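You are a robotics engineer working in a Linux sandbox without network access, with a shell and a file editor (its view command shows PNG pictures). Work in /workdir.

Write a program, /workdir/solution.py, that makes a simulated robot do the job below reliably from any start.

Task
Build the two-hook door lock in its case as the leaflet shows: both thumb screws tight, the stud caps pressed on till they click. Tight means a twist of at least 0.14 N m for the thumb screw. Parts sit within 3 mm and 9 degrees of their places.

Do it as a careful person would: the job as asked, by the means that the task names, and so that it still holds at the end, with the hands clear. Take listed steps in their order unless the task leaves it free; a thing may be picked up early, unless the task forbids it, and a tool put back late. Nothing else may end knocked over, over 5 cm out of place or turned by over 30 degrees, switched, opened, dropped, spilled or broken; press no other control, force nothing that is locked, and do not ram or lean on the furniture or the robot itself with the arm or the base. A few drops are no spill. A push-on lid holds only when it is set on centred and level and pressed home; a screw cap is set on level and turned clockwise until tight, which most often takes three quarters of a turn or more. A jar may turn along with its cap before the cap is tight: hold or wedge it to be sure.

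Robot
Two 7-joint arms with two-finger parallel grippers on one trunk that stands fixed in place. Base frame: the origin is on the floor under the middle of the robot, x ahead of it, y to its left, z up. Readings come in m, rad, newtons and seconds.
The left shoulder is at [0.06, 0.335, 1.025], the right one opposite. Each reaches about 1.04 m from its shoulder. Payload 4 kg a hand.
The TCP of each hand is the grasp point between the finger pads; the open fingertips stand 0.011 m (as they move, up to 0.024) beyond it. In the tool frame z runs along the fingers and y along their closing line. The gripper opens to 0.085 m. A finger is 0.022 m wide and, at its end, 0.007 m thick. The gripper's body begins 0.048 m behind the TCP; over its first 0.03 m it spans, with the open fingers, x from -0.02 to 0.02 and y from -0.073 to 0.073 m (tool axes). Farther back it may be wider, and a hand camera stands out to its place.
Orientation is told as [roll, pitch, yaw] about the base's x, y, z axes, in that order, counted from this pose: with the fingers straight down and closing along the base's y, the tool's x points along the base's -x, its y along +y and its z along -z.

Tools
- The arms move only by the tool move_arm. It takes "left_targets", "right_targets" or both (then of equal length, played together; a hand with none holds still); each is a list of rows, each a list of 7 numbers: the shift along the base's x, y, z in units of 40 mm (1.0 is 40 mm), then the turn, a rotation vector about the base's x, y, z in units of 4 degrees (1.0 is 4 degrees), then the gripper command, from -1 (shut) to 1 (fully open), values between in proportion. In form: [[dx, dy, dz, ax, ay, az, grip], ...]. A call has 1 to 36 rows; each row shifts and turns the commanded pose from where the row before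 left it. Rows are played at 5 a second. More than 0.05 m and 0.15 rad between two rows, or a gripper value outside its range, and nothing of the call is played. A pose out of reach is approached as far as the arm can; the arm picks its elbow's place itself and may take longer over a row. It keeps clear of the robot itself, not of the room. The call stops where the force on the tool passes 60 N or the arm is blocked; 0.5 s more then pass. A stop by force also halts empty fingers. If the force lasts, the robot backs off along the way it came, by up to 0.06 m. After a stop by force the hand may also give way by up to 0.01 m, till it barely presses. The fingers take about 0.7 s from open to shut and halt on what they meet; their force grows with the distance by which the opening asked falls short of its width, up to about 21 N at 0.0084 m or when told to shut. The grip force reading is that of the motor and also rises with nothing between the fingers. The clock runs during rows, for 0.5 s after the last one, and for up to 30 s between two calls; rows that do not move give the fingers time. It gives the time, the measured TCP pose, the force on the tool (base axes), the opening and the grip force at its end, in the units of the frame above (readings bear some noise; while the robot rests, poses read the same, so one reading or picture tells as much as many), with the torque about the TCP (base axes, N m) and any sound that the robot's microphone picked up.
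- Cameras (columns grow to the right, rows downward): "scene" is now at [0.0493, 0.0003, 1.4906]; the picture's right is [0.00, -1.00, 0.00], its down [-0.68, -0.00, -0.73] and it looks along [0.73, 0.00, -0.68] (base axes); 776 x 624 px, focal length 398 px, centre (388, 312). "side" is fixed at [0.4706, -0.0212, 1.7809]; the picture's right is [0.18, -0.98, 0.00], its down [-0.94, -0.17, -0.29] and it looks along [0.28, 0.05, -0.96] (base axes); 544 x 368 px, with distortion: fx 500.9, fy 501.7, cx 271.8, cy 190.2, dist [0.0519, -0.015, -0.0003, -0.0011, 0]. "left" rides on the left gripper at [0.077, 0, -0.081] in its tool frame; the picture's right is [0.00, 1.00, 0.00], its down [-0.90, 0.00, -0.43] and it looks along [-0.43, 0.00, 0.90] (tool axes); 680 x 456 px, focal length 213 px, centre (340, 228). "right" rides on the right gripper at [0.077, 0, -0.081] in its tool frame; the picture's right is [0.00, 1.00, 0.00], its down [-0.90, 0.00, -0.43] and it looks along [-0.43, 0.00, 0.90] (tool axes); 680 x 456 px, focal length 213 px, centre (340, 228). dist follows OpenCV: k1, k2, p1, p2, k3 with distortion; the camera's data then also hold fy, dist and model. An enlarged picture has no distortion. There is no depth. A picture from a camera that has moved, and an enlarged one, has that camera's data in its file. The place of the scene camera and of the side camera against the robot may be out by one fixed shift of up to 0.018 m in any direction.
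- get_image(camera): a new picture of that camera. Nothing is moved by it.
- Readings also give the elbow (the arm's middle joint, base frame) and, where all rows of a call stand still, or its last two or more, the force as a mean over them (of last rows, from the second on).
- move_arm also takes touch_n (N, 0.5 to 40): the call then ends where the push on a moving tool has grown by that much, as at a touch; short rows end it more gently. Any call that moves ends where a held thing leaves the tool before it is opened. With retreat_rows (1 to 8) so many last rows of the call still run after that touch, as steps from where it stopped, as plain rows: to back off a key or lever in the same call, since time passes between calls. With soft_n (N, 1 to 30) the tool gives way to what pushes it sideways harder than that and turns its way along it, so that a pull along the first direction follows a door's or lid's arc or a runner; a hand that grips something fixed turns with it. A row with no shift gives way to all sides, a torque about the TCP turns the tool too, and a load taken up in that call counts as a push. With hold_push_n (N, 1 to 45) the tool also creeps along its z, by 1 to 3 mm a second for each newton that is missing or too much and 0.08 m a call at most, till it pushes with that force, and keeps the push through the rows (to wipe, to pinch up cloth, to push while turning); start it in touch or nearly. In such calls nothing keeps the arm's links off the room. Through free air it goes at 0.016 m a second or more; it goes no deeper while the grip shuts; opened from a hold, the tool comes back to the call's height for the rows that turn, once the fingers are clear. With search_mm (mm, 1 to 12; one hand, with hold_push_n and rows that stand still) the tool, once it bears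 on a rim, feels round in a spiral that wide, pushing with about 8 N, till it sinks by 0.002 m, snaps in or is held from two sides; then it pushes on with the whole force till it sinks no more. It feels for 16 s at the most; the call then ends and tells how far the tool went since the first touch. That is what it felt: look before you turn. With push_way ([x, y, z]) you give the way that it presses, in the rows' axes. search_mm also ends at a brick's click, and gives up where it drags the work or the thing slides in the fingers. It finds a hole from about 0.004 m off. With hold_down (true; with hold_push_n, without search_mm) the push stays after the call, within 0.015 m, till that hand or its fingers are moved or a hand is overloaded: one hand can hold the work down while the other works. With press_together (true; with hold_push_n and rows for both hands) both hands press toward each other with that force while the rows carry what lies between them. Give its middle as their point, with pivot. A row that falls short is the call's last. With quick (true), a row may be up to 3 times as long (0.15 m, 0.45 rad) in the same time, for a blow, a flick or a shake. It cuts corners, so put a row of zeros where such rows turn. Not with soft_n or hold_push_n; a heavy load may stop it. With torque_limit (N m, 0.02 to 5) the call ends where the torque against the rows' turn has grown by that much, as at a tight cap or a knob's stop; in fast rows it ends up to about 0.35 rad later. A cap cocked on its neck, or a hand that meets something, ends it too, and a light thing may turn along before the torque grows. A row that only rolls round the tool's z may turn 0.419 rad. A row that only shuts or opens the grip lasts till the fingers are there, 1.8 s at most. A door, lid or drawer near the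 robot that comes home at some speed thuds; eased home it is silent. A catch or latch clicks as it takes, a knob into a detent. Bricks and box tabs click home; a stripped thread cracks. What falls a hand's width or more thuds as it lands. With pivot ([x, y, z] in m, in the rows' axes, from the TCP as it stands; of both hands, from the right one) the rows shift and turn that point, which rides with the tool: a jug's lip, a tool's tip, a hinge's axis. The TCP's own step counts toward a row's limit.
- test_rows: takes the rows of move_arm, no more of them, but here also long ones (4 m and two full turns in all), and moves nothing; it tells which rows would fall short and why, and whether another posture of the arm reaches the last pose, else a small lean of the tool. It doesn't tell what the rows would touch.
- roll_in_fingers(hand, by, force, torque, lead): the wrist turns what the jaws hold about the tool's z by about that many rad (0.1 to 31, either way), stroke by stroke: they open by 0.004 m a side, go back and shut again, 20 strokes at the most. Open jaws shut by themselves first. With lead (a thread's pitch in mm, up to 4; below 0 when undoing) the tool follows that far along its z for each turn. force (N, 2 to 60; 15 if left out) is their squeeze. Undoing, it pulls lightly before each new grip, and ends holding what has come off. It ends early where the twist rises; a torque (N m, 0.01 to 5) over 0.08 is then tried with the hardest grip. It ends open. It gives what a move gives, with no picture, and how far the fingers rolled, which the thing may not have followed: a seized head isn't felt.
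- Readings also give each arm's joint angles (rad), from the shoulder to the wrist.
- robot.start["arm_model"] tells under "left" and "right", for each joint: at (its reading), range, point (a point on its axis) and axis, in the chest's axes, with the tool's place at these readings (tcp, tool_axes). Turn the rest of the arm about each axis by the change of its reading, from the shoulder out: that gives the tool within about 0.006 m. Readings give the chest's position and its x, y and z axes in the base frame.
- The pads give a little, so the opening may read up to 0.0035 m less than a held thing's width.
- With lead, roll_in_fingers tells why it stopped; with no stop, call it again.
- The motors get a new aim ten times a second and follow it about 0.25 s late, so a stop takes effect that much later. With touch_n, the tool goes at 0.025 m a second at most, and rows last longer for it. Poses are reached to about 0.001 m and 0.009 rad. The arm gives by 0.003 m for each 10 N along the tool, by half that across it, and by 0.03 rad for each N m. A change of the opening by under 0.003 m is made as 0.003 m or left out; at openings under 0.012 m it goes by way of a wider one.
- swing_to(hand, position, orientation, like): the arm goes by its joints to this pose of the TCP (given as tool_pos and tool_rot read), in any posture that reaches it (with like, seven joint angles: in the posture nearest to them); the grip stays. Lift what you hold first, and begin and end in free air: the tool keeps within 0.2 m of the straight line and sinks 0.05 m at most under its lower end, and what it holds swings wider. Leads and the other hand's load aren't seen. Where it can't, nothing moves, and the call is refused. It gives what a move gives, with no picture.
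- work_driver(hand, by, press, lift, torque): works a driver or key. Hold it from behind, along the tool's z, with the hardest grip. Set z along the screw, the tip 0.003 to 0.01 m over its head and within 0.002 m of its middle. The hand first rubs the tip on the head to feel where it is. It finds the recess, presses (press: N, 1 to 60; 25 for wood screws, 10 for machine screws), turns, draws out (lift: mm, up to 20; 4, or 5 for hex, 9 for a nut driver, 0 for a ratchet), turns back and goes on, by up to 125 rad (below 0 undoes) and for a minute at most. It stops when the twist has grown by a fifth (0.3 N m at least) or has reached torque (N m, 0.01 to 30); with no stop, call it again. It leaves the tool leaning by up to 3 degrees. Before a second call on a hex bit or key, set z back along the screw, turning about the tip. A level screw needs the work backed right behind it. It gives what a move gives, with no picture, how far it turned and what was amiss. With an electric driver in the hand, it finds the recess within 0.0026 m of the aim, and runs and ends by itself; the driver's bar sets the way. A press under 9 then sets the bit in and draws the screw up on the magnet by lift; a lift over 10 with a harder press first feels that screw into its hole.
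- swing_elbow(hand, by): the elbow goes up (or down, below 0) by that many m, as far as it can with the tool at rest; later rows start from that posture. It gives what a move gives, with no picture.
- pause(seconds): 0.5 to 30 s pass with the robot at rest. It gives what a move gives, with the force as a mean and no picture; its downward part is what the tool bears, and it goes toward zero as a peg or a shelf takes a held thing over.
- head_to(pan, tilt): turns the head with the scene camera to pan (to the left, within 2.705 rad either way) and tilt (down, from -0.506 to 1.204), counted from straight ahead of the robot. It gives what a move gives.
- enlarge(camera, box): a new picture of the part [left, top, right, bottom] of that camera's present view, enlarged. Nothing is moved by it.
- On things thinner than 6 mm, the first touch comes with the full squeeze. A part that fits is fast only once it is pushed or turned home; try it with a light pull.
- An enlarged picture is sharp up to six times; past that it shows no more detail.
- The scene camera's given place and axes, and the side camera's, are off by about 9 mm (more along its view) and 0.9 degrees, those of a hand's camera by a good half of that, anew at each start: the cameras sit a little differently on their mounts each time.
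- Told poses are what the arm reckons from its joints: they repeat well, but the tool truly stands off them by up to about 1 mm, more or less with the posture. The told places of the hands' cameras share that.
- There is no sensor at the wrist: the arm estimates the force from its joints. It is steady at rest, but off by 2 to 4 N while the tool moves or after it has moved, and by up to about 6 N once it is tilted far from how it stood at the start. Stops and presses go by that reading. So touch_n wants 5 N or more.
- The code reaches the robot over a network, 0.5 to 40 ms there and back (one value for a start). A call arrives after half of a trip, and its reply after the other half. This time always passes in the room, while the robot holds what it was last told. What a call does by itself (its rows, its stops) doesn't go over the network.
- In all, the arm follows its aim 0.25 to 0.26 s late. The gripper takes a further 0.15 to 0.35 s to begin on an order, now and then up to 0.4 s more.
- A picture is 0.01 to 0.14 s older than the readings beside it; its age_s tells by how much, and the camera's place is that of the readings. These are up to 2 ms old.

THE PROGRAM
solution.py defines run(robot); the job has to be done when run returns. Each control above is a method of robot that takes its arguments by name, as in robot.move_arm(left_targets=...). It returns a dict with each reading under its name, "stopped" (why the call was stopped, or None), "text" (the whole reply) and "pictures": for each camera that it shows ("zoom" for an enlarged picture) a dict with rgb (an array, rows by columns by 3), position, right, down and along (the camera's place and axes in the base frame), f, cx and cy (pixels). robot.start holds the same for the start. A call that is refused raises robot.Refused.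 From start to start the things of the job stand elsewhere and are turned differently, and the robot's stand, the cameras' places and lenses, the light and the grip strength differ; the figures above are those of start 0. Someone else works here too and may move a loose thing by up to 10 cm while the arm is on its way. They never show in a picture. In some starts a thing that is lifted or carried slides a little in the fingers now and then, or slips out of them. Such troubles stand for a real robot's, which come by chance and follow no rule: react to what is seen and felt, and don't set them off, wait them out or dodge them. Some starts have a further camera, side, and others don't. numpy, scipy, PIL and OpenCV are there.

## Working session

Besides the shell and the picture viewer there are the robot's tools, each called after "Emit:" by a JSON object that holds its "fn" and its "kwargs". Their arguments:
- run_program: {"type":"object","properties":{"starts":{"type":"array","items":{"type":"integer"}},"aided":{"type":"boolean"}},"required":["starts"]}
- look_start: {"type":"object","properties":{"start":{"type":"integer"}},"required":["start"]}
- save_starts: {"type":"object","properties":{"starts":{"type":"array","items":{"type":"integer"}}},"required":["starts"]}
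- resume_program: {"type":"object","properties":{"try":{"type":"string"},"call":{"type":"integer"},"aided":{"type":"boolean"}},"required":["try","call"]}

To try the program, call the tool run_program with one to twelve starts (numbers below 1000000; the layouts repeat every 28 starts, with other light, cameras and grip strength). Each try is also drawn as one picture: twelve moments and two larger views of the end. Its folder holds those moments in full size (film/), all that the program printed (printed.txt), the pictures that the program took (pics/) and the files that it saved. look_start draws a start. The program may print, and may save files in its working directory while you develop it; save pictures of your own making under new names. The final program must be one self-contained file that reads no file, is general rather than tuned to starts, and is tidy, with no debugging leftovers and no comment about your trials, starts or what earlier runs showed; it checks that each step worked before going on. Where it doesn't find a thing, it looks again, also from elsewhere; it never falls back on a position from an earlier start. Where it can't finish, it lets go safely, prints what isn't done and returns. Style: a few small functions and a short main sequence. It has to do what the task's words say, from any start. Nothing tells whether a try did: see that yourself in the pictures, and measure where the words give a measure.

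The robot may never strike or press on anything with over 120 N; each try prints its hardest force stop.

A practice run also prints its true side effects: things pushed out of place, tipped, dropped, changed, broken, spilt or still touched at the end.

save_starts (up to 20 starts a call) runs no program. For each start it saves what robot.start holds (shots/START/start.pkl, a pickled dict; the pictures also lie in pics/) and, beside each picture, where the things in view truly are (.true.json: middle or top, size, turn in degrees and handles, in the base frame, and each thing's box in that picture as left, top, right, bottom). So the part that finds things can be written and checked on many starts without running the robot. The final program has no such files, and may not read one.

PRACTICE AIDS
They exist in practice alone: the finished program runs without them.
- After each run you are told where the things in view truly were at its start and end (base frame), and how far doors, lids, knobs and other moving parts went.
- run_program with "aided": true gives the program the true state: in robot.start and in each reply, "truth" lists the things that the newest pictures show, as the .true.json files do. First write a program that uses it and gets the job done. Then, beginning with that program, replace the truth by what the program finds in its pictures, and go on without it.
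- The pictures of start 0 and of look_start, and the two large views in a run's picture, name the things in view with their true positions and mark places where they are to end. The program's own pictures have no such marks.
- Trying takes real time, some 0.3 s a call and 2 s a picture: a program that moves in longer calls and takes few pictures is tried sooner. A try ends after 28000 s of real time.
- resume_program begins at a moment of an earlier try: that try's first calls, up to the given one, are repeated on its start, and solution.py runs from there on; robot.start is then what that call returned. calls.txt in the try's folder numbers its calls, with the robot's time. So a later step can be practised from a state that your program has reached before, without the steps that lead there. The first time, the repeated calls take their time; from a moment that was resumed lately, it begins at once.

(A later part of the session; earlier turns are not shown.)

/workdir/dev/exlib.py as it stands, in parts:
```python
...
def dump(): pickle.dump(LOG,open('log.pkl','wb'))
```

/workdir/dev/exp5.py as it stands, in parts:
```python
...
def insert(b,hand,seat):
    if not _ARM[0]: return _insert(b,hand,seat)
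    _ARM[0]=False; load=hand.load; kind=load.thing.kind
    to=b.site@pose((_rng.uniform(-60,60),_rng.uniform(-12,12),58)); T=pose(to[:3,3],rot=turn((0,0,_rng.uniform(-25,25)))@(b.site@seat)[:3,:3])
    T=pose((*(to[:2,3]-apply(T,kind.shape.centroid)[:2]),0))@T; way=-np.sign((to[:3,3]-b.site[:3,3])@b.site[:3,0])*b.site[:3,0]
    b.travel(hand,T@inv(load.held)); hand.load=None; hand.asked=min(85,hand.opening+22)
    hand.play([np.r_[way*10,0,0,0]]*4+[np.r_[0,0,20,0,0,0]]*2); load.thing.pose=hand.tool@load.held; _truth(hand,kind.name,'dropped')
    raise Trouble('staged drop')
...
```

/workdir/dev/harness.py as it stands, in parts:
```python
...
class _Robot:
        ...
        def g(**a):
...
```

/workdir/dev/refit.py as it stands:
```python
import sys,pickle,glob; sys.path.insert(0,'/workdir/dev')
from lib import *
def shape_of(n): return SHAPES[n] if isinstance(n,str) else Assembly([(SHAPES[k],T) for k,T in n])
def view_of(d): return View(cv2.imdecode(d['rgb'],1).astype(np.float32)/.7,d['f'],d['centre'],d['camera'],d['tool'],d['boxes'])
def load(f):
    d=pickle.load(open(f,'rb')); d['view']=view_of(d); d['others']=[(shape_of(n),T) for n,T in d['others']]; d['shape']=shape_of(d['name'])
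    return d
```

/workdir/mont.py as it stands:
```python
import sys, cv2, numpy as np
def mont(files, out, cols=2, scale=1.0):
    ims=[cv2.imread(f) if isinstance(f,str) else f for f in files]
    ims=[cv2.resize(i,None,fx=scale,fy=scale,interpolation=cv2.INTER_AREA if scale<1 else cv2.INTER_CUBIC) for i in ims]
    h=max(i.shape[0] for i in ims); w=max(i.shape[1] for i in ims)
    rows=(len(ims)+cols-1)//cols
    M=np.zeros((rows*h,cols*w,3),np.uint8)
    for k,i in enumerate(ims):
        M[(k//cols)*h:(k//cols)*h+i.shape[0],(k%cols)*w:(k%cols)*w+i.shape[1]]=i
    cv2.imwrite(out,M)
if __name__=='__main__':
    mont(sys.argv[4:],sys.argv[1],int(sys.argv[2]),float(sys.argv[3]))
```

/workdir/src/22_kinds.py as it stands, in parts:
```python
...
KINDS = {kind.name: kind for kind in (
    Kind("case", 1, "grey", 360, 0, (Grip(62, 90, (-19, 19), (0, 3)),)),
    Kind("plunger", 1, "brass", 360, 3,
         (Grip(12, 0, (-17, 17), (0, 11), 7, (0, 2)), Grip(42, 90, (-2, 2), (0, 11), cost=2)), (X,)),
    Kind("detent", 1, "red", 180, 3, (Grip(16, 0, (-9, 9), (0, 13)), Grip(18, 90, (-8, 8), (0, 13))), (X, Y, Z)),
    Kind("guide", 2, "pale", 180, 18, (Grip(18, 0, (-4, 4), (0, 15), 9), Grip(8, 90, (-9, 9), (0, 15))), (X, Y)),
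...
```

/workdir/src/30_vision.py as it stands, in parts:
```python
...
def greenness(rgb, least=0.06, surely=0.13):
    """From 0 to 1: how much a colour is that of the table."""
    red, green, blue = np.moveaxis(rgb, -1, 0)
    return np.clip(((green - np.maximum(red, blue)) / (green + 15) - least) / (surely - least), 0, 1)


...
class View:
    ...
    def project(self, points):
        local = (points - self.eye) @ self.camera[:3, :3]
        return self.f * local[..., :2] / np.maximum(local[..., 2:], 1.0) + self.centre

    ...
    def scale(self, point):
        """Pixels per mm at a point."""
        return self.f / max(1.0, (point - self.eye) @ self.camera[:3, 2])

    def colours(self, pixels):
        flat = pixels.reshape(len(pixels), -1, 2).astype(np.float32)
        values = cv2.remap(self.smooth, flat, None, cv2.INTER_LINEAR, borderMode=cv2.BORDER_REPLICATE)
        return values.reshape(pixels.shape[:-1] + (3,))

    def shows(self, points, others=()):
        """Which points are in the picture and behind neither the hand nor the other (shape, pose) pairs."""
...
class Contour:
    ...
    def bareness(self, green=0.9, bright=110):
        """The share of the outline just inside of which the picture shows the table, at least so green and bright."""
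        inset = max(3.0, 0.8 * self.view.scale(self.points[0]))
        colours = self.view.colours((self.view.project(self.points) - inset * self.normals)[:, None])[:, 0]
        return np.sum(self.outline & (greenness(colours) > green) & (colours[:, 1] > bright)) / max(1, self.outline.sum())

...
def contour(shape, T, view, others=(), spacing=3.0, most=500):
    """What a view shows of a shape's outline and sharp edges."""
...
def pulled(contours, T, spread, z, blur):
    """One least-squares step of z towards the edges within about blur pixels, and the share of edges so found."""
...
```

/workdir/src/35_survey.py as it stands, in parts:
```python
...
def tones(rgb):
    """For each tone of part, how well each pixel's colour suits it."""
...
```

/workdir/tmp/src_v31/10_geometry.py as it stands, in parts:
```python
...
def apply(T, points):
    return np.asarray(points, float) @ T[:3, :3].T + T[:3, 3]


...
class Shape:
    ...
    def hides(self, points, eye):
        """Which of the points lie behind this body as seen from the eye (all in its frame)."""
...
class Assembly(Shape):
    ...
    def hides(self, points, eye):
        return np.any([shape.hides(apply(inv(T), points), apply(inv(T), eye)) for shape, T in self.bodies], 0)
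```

View /workdir/tmp/m.png

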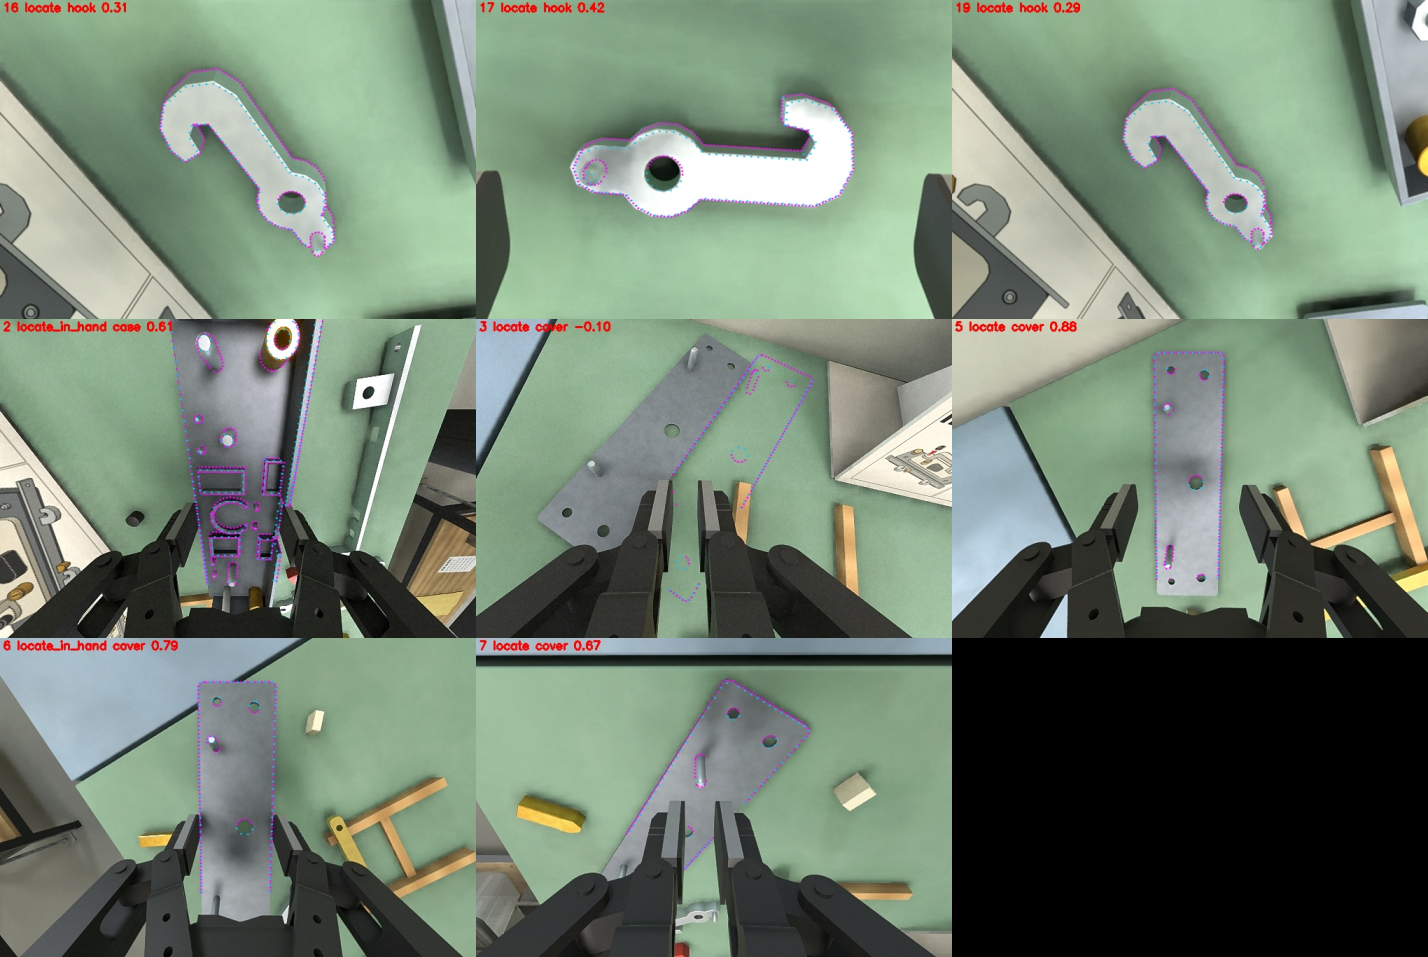

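```bash
cd /workdir && grep -B3 -A1 "reach False" runs/024_start1/log.txt | cut -c1-200; sed -n 450,458p runs/024_start1/calls.txt; cat > dev/t_loc.py <<'E'
import sys; sys.path.insert(0,'/workdir/dev')
from refit import *
rows=[]
for f in sorted(glob.glob('runs/02[0-9]_start*/f*.pkl')+glob.glob('runs/015_start*/f*.pkl')):
    d=pickle.load(open(f,'rb'))
    if d['who']!='locate' : continue
    d=load(f); sh=d['shape']; v=d['view']; T=d['found']
    c=contour(sh,T,v,d['others'])
    if len(c.points)<12: continue
    s=pulled([c],T,np.zeros((6,6)),np.zeros(6),max(1,.15*v.scale(T[:3,3])))[1]; b=c.bareness()
    P=apply(T,sh.skin); P=P[np.random.default_rng(0).permutation(len(P))[:1500]]; P=P[v.shows(P+(0,0,.6),[(sh,T)]+d['others'])]; P=P[~sh.hides(apply(inv(T),P+(0,0,1.5)),apply(inv(T),P.mean(0)+(0,0,3000)))&~sh.hides(apply(inv(T),P),apply(inv(T),P.mean(0)+(0,0,3000)))]
    col=v.colours(v.project(P)[:,None])[:,0]; g=greenness(col); tone=tones(col)[KINDS[d['name']].tone]
    rows.append((s*min(1,1.2-2*b),s,b,g.mean(),tone.mean(),d['name'],f[5:]))
rows.sort()
print(len(rows))
for r in rows[:42]: print(*[f'{x:.2f}' for x in r[:5]],*r[5:])
print('most green of the good',[(round(r[3],2),r[5]) for r in sorted([r for r in rows if r[0]>.5],key=lambda r:-r[3])[:10]])
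pickle.dump(rows,open('tmp/loc.pkl','wb'))
E
python dev/t_loc.py
```

```text
803s c449 o35 STEP 7 fit_part guide
803s c449 o35 PICK guide [809.8  46.2 740. ] [ 0.   0.  85.6]
818s c454 o36    fit locate guide 0.83 [-1.8  0.2 -0.1  0.   0.  -0.9]
823s c457 o36    reach False level -0.5->-0.5 gap 3.5 off [-0.4 -0.4 -3.9 -0.  -0.1 -0.2]
823s c457 o36 TROUBLE the fingers did not close on the guide
450 804.5 s move_arm
451 814.4 s swing_to
452 815.3 s move_arm
453 817.9 s move_arm
454 817.9 s enlarge
455 819.3 s move_arm
456 820.7 s move_arm
457 823.2 s move_arm
458 825.2 s move_arm
644
-0.09 0.14 0.94 0.94 0.98 cover 024_start8/f003.pkl
-0.02 0.03 1.00 1.00 0.40 cap 015_start8/f063.pkl
-0.02 0.03 1.00 1.00 0.40 cylinder 022_start15/f024.pkl
-0.01 0.01 1.00 1.00 0.45 screw 022_start17/f057.pkl
-0.01 0.01 1.00 1.00 0.40 lever 024_start3/f037.pkl
0.06 0.13 0.36 0.43 1.00 cover 023_start21/f054.pkl
0.11 0.31 0.43 0.32 0.98 guide 024_start1/f044.pkl
0.22 0.38 0.31 0.39 0.73 screw 020_start2/f006.pkl
0.26 0.26 0.00 0.00 1.00 guide 024_start1/f027.pkl
0.28 0.28 0.00 0.02 0.73 lever 015_start8/f148.pkl
0.29 0.45 0.27 0.65 1.00 faceplate 020_start1/f004.pkl
0.31 0.54 0.32 0.30 1.00 hook 024_start6/f019.pkl
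0.31 0.31 0.00 0.01 0.97 guide 024_start1/f043.pkl
0.32 0.60 0.34 0.32 1.00 hook 024_start6/f016.pkl
0.32 0.32 0.00 0.27 0.93 cap 015_start1/f197.pkl
0.32 0.57 0.32 0.30 1.00 hook 024_start6/f023.pkl
0.35 0.56 0.29 0.29 1.00 hook 024_start6/f025.pkl
0.36 0.36 0.00 0.38 0.99 cap 020_start0/f013.pkl
0.39 0.39 0.00 0.00 1.00 cover 024_start8/f011.pkl
0.40 0.40 0.00 0.12 0.73 spindle 024_start3/f027.pkl
0.40 0.42 0.13 0.12 0.91 screw 020_start2/f013.pkl
0.41 0.41 0.02 0.04 0.95 screw 020_start2/f007.pkl
0.42 0.42 0.00 0.39 1.00 cap 015_start2/f062.pkl
0.42 0.42 0.00 0.00 1.00 plunger 015_start6/f001.pkl
0.42 0.42 0.05 0.09 0.96 handle 020_start0/f018.pkl
0.43 0.43 0.00 0.00 1.00 cover 024_start8/f010.pkl
0.43 0.43 0.00 0.03 0.40 spindle 024_start3/f026.pkl
0.43 0.45 0.12 0.25 1.00 hook 024_start6/f017.pkl
0.44 0.44 0.00 0.09 0.90 screw 022_start14/f053.pkl
0.44 0.44 0.00 0.36 0.97 cap 015_start2/f052.pkl
0.45 0.45 0.04 0.10 0.95 handle 020_start0/f017.pkl
0.45 0.45 0.00 0.82 0.99 spindle 020_start1/f025.pkl
0.45 0.45 0.00 0.01 1.00 cover 023_start21/f052.pkl
0.46 0.46 0.00 0.13 0.99 lever 015_start1/f143.pkl
0.46 0.52 0.15 0.27 1.00 hook 024_start6/f024.pkl
0.47 0.47 0.00 0.41 1.00 cap 015_start2/f055.pkl
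0.48 0.48 0.00 0.15 0.40 spindle 020_start2/f052.pkl
0.48 0.48 0.11 0.26 1.00 hook 024_start6/f020.pkl
0.48 0.48 0.09 0.09 0.88 screw 020_start1/f015.pkl
0.48 0.48 0.00 0.00 0.99 plunger 020_start0/f038.pkl
0.49 0.49 0.00 0.00 0.40 spindle 020_start2/f053.pkl
0.49 0.49 0.00 0.78 0.97 spindle 022_start16/f083.pkl
most green of the good [(np.float32(0.78), 'spindle'), (np.float32(0.59), 'spindle'), (np.float32(0.54), 'spindle'), (np.float32(0.54), 'spindle'), (np.float32(0.54), 'spindle'), (np.float32(0.51), 'spindle'), (np.float32(0.45), 'cap'), (np.float32(0.43), 'cap'), (np.float32(0.43), 'cap'), (np.float32(0.43), 'cap')]
```

```bash
cd /workdir && grep -A4 "PICK cover" runs/024_start6/log.txt | tail -22 | cut -c1-200; grep -A4 "PICK cover" runs/024_start8/log.txt | tail -11 | cut -c1-200;  python mont.py tmp/m.png 3 .7 runs/024_start6/o044.jpg runs/024_start6/o049.jpg runs/024_start6/o051.jpg runs/024_start8/o009.jpg runs/024_start3/o026.jpg runs/024_start1/o043.jpg
```

```text
1137s c690 o44    fit locate cover 0.74 [ 0.2 -0.3  0.4  0.  -0.7  0. ]
1152s c694 o44    reach True level 0.0->0.0 gap 25.8 off [-0.6 -0.1  0.3 -0.1  0.  -0.1]
1155s c695 o44 TROUBLE the fingers did not close on the cover
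1179s c713 o44    tuck left [ 204.  395. 1415.]
--
1380s c849 o48 PICK cover [ 700.4 -202.4  768.4] [ -8.1   9.  -79.9]
1403s c850 o48    tuck left [ 207.  393. 1414.]
1414s c856 o49    fit locate cover 0.73 [ 0.3  0.   0.4  0.  -0.9 -0.1]
1417s c858 o49    reach True level 0.0->0.0 gap 23.7 off [-0.5 -0.5 -0.6 -0.1  0.2 -0.1]
1421s c859 o49 TROUBLE the fingers did not close on the cover
--
1483s c903 o50 PICK cover [ 704.2 -202.   767.6] [ -8.2   8.9 -80.1]
1514s c906 o51    fit locate cover 0.78 [ 0.2 -0.1 -0.   0.  -0.  -0. ]
1516s c908 o51    reach True level 0.0->0.0 gap 28.1 off [ 0.4  0.1 -0.3  0.2 -0.1  0.2]
1520s c910 o51   picked right 6 open 5.9 cost 16.6 stance [ 733. -261.  829. -170.   -1.   -1.] goal [580.  60. 740.] [ -0.  -0. -90.]
1520s c910 o51   SETDOWN cover [580.  60. 740.] [ -0.  -0. -90.]
--
1531s c917 o52 PICK cover [580.4  60.1 740. ] [ -0.  -0. -90.]
1541s c921 o53    fit locate cover 0.83 [-0.9 -2.2  2.5  0.2 -0.3  3.3] | 0.83 [-0.9 -2.2  2.5  0.2 -0.3  3.3]
1558s c926 o53    reach True level 0.0->-1.5 gap 2.3 off [ 0.3 -0.1  0.1  0.1  0.2  0.2]
1562s c928 o53   text: move_arm stopped in row 5 (right hand): the held thing left the tool; the commanded pose is now the measured one
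1562s c928 o53 TROUBLE the cover slipped out of the fingers
318s c203 o8 PICK cover [ 658.8 -133.8  766.3] [-8.4 -8.7 68.8]
356s c207 o9    fit locate cover 0.86 [-0.3  0.3 -0.2  0.2  0.4  0.1]
373s c213 o9    reach True level 0.0->0.0 gap 20.5 off [ 0.5  0.2 -0.6 -0.1  0.2  0.1]
375s c214 o9 TROUBLE the fingers did not close on the cover
406s c242 o9 SURVEY wanted ['lock', 'cover'] found [('cover', '[ 651.  -143.7  740.2] [-0.7 -6.5 69.2]'), ('lock', '[450.4 -78.  740. ] [ -0.  -0. -90.]')]
--
436s c246 o10 PICK cover [ 652.2 -146.5  740. ] [ 0.   0.  69.4]
440s c249 o11    fit locate cover 0.38 [ 4.3 -1.1  1.6  0.1 -1.6 -0.2] | 0.39 [   4.8    0.4    2.5    2.7    2.9 -179.8]
440s c249 o11 TROUBLE the cover is not as it was
440s c249 o11 RESULT cover False
444s c250 o11 STEP 5 fit_part screw
```

View /workdir/tmp/m.png

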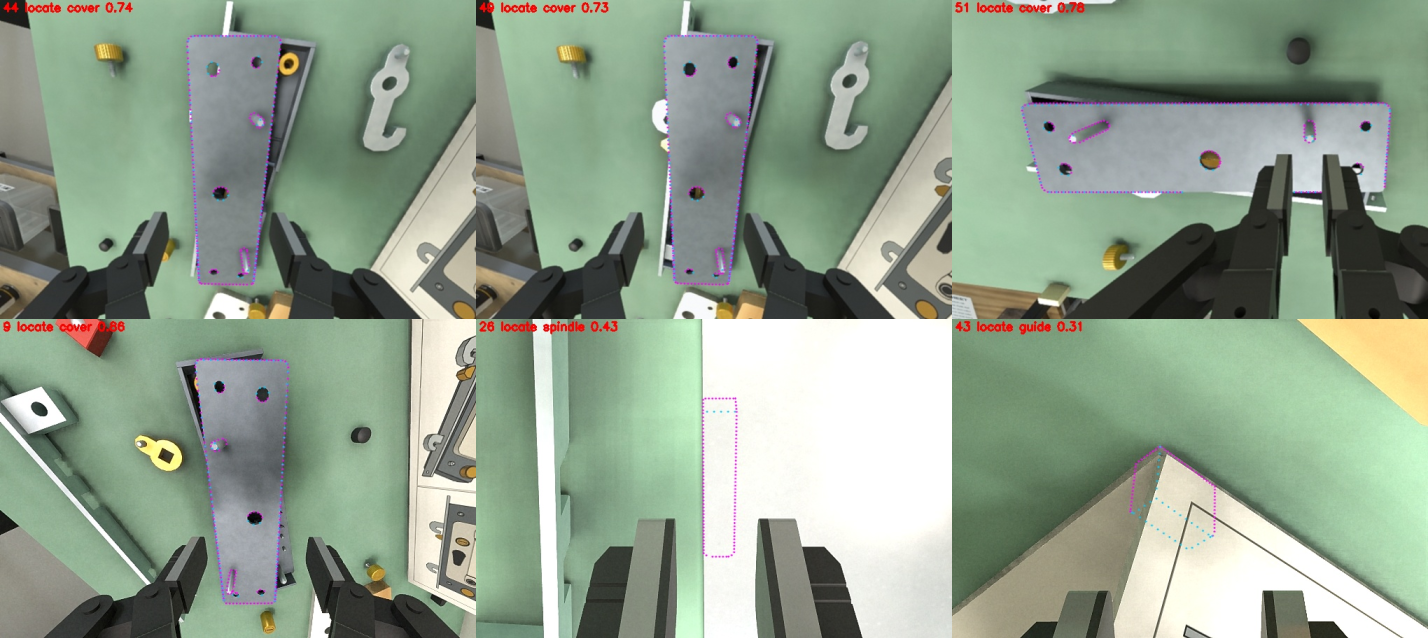

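```bash
cd /workdir && wc -l src/*.py && cat src/60_bench.py
```

```text
    17 src/00_head.py
   203 src/10_geometry.py
   102 src/20_parts.py
   139 src/22_kinds.py
    34 src/25_gripper.py
   229 src/30_vision.py
   218 src/35_survey.py
   101 src/37_search.py
   239 src/40_hand.py
   211 src/50_plan.py
   327 src/60_bench.py
   221 src/70_job.py
  2041 total
# ---------------------------------------------------------------- looking at things and moving them

OUTLOOKS = ((660, 110, 370), (620, 40, 300), (690, 190, 440))
TURNING_LANE = (580.0, 660.0)
# The likely shifts and turns of a held part in the tool's axes: gripped firmly, after a slide, after a long one.
SLIDES = (((0.7, 0.3, 0.2), (0.3, 0.3, 1)), ((3, 0.3, 3), (0.5, 6, 2)), ((6, 0.3, 6), (0.5, 15, 4)))


@dataclass
class Load:
    """A held thing, its pose in the tool's frame, and the width at which it is gripped."""
    thing: Thing
    held: np.ndarray
    width: float


def missing(things):
    return [kind for kind in KINDS.values() for _ in range(kind.count - sum(thing.kind is kind for thing in things))]


def other_rests(thing):
    """All the ways in which a thing might lie on the table where it is."""
    kind, middle = thing.kind, thing.middle
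    return [pose((*middle[:2], TABLE), yaw) @ pose(apply(rest, kind.shape.middle) * (-1, -1, 0)) @ rest
            for rest in kind.rests for yaw in kind.yaws(rest, 20)]


def credit(shape, found, view):
    """The evidence for a fit, of which little is left where the table shows inside its outline."""
    bareness = contour(shape, found.pose, view).bareness(0.5, 70) if found.evidence > 0 else 1.0
    return found.evidence * (1 - bareness) ** 6 * marking(shape, found.pose, view)


def footprints_meet(thing, other):
    return cdist(thing.skin[::3, :2], other.skin[::3, :2]).min() < 2


def locate_in_hand(hand, doubt=0.08):
    """Finds how a held thing sits in the fingers; a slide is believed where it suits the picture better by doubt."""
    load = hand.load
    if abs(hand.opening - load.width) > 3:
        hand.load = Load(load.thing, load.held, hand.opening) if hand.opening > 2 else None
        raise Trouble(f"the {load.thing.kind.name} slipped in the fingers")
    shape, guess = load.thing.kind.shape, hand.tool @ load.held
    view, pinch = hand.look(apply(guess, shape.corners)), hand.tool @ pose((0, 0, fingertip(load.width) - 5))
    fits = [fit(shape, guess, freedom(guess, shifts, turns, pinch), [view]) for shifts, turns in SLIDES]
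    load.held = inv(hand.tool) @ fits[np.argmax([found.support - k * doubt for k, found in enumerate(fits)])].pose


class Bench:
    """The two hands, the table, the things on it that are known, the site of the lock, and the thing handled last."""

    def __init__(self, robot):
        self.hands = [Hand(robot, "left", 1), Hand(robot, "right", -1)]
        self.things, self.table, self.site, self.handled, self.surveys = [], None, None, None, 0

    @property
    def lock(self):
        return [thing for thing in self.things if thing.seat is not None]

    @property
    def loose(self):
        return [thing for thing in self.things if thing.seat is None]

    def whole_lock(self):
        """The lock as far as it is built, as one thing."""
        kind = Kind("lock", 1, "grey", 360)
        kind.shape = Assembly([(thing.kind.shape, inv(self.site) @ thing.pose) for thing in self.lock])
        return Thing(kind, self.site)

    def note_lock_at(self, place, yaw):
        site = pose((*place[:2], TABLE), yaw)
        for thing in self.lock:
            thing.pose = site @ inv(self.site) @ thing.pose
        self.site = site

    def obstacles(self, but=None):
        return np.concatenate([thing.skin for thing in self.things if thing is not but] + [self.table.backdrop])

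    def neighbours(self, thing):
        return [other.body for other in self.things if other is not thing and
                norm(other.middle - thing.middle) < other.kind.shape.radius + thing.kind.shape.radius + 20]

    def taken(self, but=None):
        """Clouds of points on the other things and on the lock's site."""
        site = [] if self.site is None else [apply(self.site, SITE)]
        return [thing.skin for thing in self.things if thing is not but] + site

    def use(self, hand):
        """Gets the other hand out of the way."""
        for other in self.hands:
            if other is not hand and norm(offset(other.tool, other.home)[:3]) > 20:
                self.travel(other, other.home)
        return hand

    def travel(self, hand, goal):
        """Takes a hand and its load over everything to a goal, turning well off the leaflet."""
        change = hand.stance(goal) - hand.stance(hand.tool)
        if norm(change[:2]) < 8 and norm(change[3:]) < 5:
            return hand.move(raised(goal, max(0, -change[2])), goal)
        load = [apply(hand.load.held, hand.load.thing.kind.shape.corners)] if hand.load else []
        corners = np.concatenate([*load, *(list(itertools.product(*box.T)) for box in gripper_boxes(hand.opening))])
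        ceiling = 12 + max([TABLE + 45] + [thing.corners[:, 2].max() for thing in self.things])

        def over(T, near=0.0, far=np.inf, spare=0.0):
            lift = max(0, ceiling + spare - apply(T, corners)[:, 2].min())
            return pose((np.clip(T[0, 3], near, far) - T[0, 3], 0, lift)) @ T

        near, far = TURNING_LANE
        if abs(hand.wrist_turn(goal) - hand.wrist_turn(hand.tool)) > 40:
            upright = over(tool_pose(*hand.stance(hand.tool)[:4]), near, far, 0 if hand.load else 40)
            hand.move(over(hand.tool), over(hand.tool, far=far), upright)
            hand.swing(hand.tool[:3, 3], hand.wrist_turn(goal))
        hand.move(over(hand.tool), over(hand.tool, far=far), over(goal, far=far), over(goal), goal)

    def view_from(self, hand, x, y, height):
        """A wide view down from a place over the table."""
        self.use(hand).asked = FULLY_OPEN
        hand.relevel(-hand.level)
        tool = tool_pose(0, 0, 0, 180, 15)
        self.travel(hand, pose((x, y, TABLE + height) - apply(tool, hand.mount[:3, 3])) @ tool)
        return hand.overlook()

    def scan_table(self):
        """Views of the whole table, from other places each time."""
        x, *sides = OUTLOOKS[self.surveys % len(OUTLOOKS)]
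        self.surveys += 1
        return [Scan(self.view_from(hand, x, y * hand.sign, 360)) for hand in self.hands for y in sides]

    def take_stock(self, scans):
        """Brings the list of things up to date from the scans, and gives those that are new in it."""
        lock = self.lock
        whole = [self.whole_lock()] if lock else []
        known = [thing for thing in whole + self.loose if still_there(thing, scans, self.things)]
        wanted = [thing.kind for thing in whole if thing not in known] + missing(lock + known)
        found = find_things(scans, wanted, known) if wanted else []
        self.things = lock + [thing for thing in known + found if thing.kind.name in KINDS]
        for thing in found:
            if thing.kind.name == "lock":
                self.note_lock_at(thing.pose[:, 3], bearing(thing.pose[:, 0]))
        self.table = Table(scans, self.things)
        for hand in self.hands:
            hand.bound = max(OWN_HALF_WIDTH, self.table.half_width(hand.sign) - 60)
        return found

    def survey(self, afresh=False):
        """Looks over the table till every thing is found, and takes a close look at those that have moved."""
        if afresh:
            self.things = self.lock
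        for k in range(len(OUTLOOKS)):
            for thing in self.take_stock(self.scan_table()):
                if thing.fallen and thing.kind.grips:
                    self.examine(thing)
            if self.handled and self.handled.kind in missing(self.things):
                self.search_near(self.handled.kind, apply(self.site, (70 * (-1) ** k, 0, 0)) if k else self.handled.middle)
            if not missing(self.things):
                return

    def examine(self, thing):
        """Sees from close by how a thing lies that may have fallen. If it is not there it is forgotten."""
        plan = None
        if not any(footprints_meet(thing, other) for other in self.things if other is not thing):
            plan = best_plan(self.hands, thing, [thing.pose], [0], self.obstacles(thing))
        if plan:
            self.locate(self.approach(thing, plan, 45), thing)
        else:
            self.things.remove(thing)
            self.search_near(thing.kind, thing.middle, [thing.pose])

    def search_near(self, kind, spot, guesses=()):
        """Looks from three sides for a part that may have fallen onto or between other things near a spot."""
        hand, (x, y) = self.hands[int(spot[1] < 0)], np.clip(spot[:2], (575, -420), (720, 420))
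        views = [self.view_from(hand, x + ahead, y + aside, 230) for ahead, aside in ((-35, -55), (-35, 55), (45, 0))]
        if self.lock:
            lock = self.whole_lock()
            found = fit(*lock.body, freedom(lock.pose, (2, 2, 0), (0, 0, 1.5)), views)
            if found.support > 0.42:
                self.note_lock_at(found.pose[:, 3], bearing(found.pose[:, 0]))
            guesses = [*guesses, *(self.site @ pose(seat) for name, *seat in LEAFLET if name == kind.name)]
        found = search(kind, spot[:2], views, self.things, guesses)
        if found is not None:
            self.things.append(Thing(kind, found, fallen=True, perched=True))

    def locate(self, hand, thing):
        """Finds a thing again from close by, however it lies if it may have fallen. If it is not there it is forgotten."""
        def near(guess):
            turns = (2 * aloft, 2 * aloft, 1.5 if shape.radius > 60 and not doubtful else 5)
            sinking = 3 if racked else 0.3 + thing.perched
            return fit(shape, guess, freedom(guess, (2.5, 2.5, sinking), turns, pose(apply(guess, shape.middle))), [view], others)

        shape, others = thing.kind.shape, self.neighbours(thing)
        racked, doubtful = thing.kind.name in RACKED and not thing.perched, thing.fallen and not thing.perched
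        aloft, view = racked or thing.perched, hand.look(thing.corners, 20 if doubtful else 12)
        yaws = range(0, 180, 15) if thing.kind.name == "cylinder" and thing.upright else (0,)
        found = best_fit(near(thing.pose @ pose(yaw=yaw)) for yaw in yaws)
        if doubtful:
            rival = max(map(near, other_rests(thing)), key=lambda rival: credit(shape, rival, view))
            found = rival if credit(shape, rival, view) > 1.1 * credit(shape, found, view) else found
        if found.support < (0.4 if doubtful else 0.33):
            self.things.remove(thing)
        off_rack = racked and found.pose[2, 3] < TABLE + 3.5
        thing.pose = pose((*found.pose[:2, 3], TABLE), bearing(found.pose[:, 0])) if off_rack else found.pose

    def locate_lock(self, hand, seat, others=()):
        """Finds the lock again, and the hand's height over it, as they are at a seat."""
        lock, focus = self.whole_lock(), seat[:3, 3]
        view = hand.look(lock.corners, 5)
        for wide, least in ((1, 0.42), (3, 0.3)):
            found = fit(*lock.body, freedom(lock.pose, (2 * wide, 2 * wide, 1), (0.3, 0.3, wide)), [view], others)
            if found.support > least:
                there, yaw = apply(found.pose, focus), bearing(found.pose[:, 0])
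                hand.relevel(TABLE + focus[2] - there[2])
                return self.note_lock_at(there - turn((0, 0, yaw)) @ focus, yaw)
        raise Trouble("the lock is not where it was")

    def plan(self, thing, goals, extra, hands):
        plan = best_plan(hands, thing, goals, extra, self.obstacles(thing))
        if plan is None:
            raise Trouble(f"no hand can take the {thing.kind.name} there")
        return plan

    def approach(self, thing, plan, height):
        """Brings a plan's hand, with open fingers, to a height over its grasp."""
        self.use(plan.hand).asked = min(FULLY_OPEN, plan.opening)
        self.travel(plan.hand, raised(thing.pose @ plan.tool, height))
        return plan.hand

    def reach_down(self, hand, grasp):
        """Lowers the open fingers to a grasp, and tells whether they got there.

        Where the table is near and within their reach they touch it first, which gives the true height."""
        hand.trim(raised(grasp, 10), (0.6, 0.6, 2, 0.6, 0.6, 0.8))
        gap = tip_height(grasp, hand.opening)
        if gap > 14 or overreach(raised(grasp, -gap), gripper_boxes(hand.opening), self.obstacles(), 0.5) > -2:
            return not hand.feel(hand.tool[2, 3] - grasp[2, 3], stride=3) or hand.tool[2, 3] < grasp[2, 3] + 1.5
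        touched = hand.feel(tip_height(hand.tool, hand.opening) + 6)
        error = tip_height(hand.tool, hand.opening)
        if not touched or error > 2.5:
            return False
        hand.relevel(-error)
        return not hand.play([np.r_[Z * max(gap, 1), 0, 0, 0], STILL])

    def grip(self, thing, plan):
        """Grips a thing from just over it and lifts it. A hold that fails is liked less from then on."""
        hand, grasp, width = plan.hand, thing.pose @ plan.tool, plan.hold.grip.width
        reached = self.reach_down(hand, grasp)
        self.things.remove(thing)
        if reached:
            hand.open_to(0)
        if abs(hand.opening - width) > 2.5:
            plan.hold.cost += 3
            raise Trouble(f"the fingers did not close on the {thing.kind.name}")
        thing.perched = False
        hand.load = Load(thing, pose((inv(hand.tool) @ grasp)[:3, 3] * (1, 0, 1)) @ inv(plan.tool), width)
        hand.move(raised(hand.tool, 36), stride=12)

    def pick(self, thing, goals, extra):
        """Looks at a thing from close by and takes it up so that it can go to one of the goals."""
        self.handled, up = thing, thing.pose[2, :3]
        hand = self.approach(thing, self.plan(thing, goals, extra, self.hands), 45)
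        self.locate(hand, thing)
        if thing not in self.things or up @ thing.pose[2, :3] < 0.9:
            raise Trouble(f"the {thing.kind.name} is not as it was")
        plan = self.plan(thing, goals, extra, [hand])
        self.approach(thing, plan, 10)
        self.grip(thing, plan)
        return plan

    def set_down(self, hand, spot):
        """Sets a held thing down on the table."""
        load = hand.load
        self.travel(hand, raised(spot, 45) @ inv(load.held))
        locate_in_hand(hand)
        goal = spot @ inv(load.held)
        goal = raised(goal, max(0, -tip_height(goal, load.width)))
        hand.move(raised(goal, 12), stride=15)
        hand.feel(17)
        if hand.tool[2, 3] > goal[2, 3] + 4:
            self.table.top[self.table.cells(load.thing.skin)] = False
            raise Trouble(f"something is in the way of the {load.thing.kind.name}")
        load.thing.pose = load.thing.kind.settled(pose((*(hand.tool - goal)[:2, 3], 0)) @ spot)
        self.things.append(load.thing)
        hand.let_go()

    def shift(self, thing, spots, extra):
        """Takes a thing to one of some spots on the table."""
        plan = self.pick(thing, spots, extra)
        self.set_down(plan.hand, spots[plan.goal])

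    def stopovers(self, thing, goal):
        lock = np.concatenate([other.skin for other in self.lock] + [self.table.backdrop])
        return stopovers(self.hands, self.table, thing, self.taken(thing), goal, lock)

    def put_aside(self, thing):
        """Takes a loose part to a free spot from which it can go to its seat later."""
        seat = next(pose(seat) for name, *seat in LEAFLET if name == thing.kind.name)
        self.shift(thing, *self.stopovers(thing, self.site @ seat))

    def make_room(self, thing):
        """Puts the nearest loose part aside, where one crowds a thing."""
        gaps = {other: cdist(other.skin[::5], thing.skin[::5]).min() for other in self.loose
                if other is not thing and other.kind.grips}
        if min(gaps.values(), default=np.inf) > 70:
            raise Trouble(f"no hand can take the {thing.kind.name}")
        self.put_aside(min(gaps, key=gaps.get))

    def unstack(self):
        """Puts aside what has fallen onto the lock or onto other parts."""
        for thing in self.loose:
            if thing.perched and any(footprints_meet(thing, other) for other in self.things
                                     if other is not thing and other.kind.grips):
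                self.put_aside(thing)

    def free_hands(self):
        """Sets down what a hand still holds, to be found anew, and lifts the hands off the work."""
        for hand in self.hands:
            if hand.load:
                kind, grasp = hand.load.thing.kind, inv(hand.load.held)
                groups = [clear_spots(self.table, kind, rest, self.taken()) for rest in kind.rests]
                spots, costs = map(np.concatenate, zip(*groups))
                costs += hand.strain(spots @ grasp) + norm(spots[:, :2, 3] - hand.tool[:2, 3], axis=1) / 100
                if not np.isfinite(costs).any():
                    raise Trouble(f"there is no room for the {kind.name}")
                self.set_down(hand, spots[costs.argmin()])
                self.things.pop()
            elif hand.tool[2, 3] < TABLE + 100:
                hand.let_go()
```

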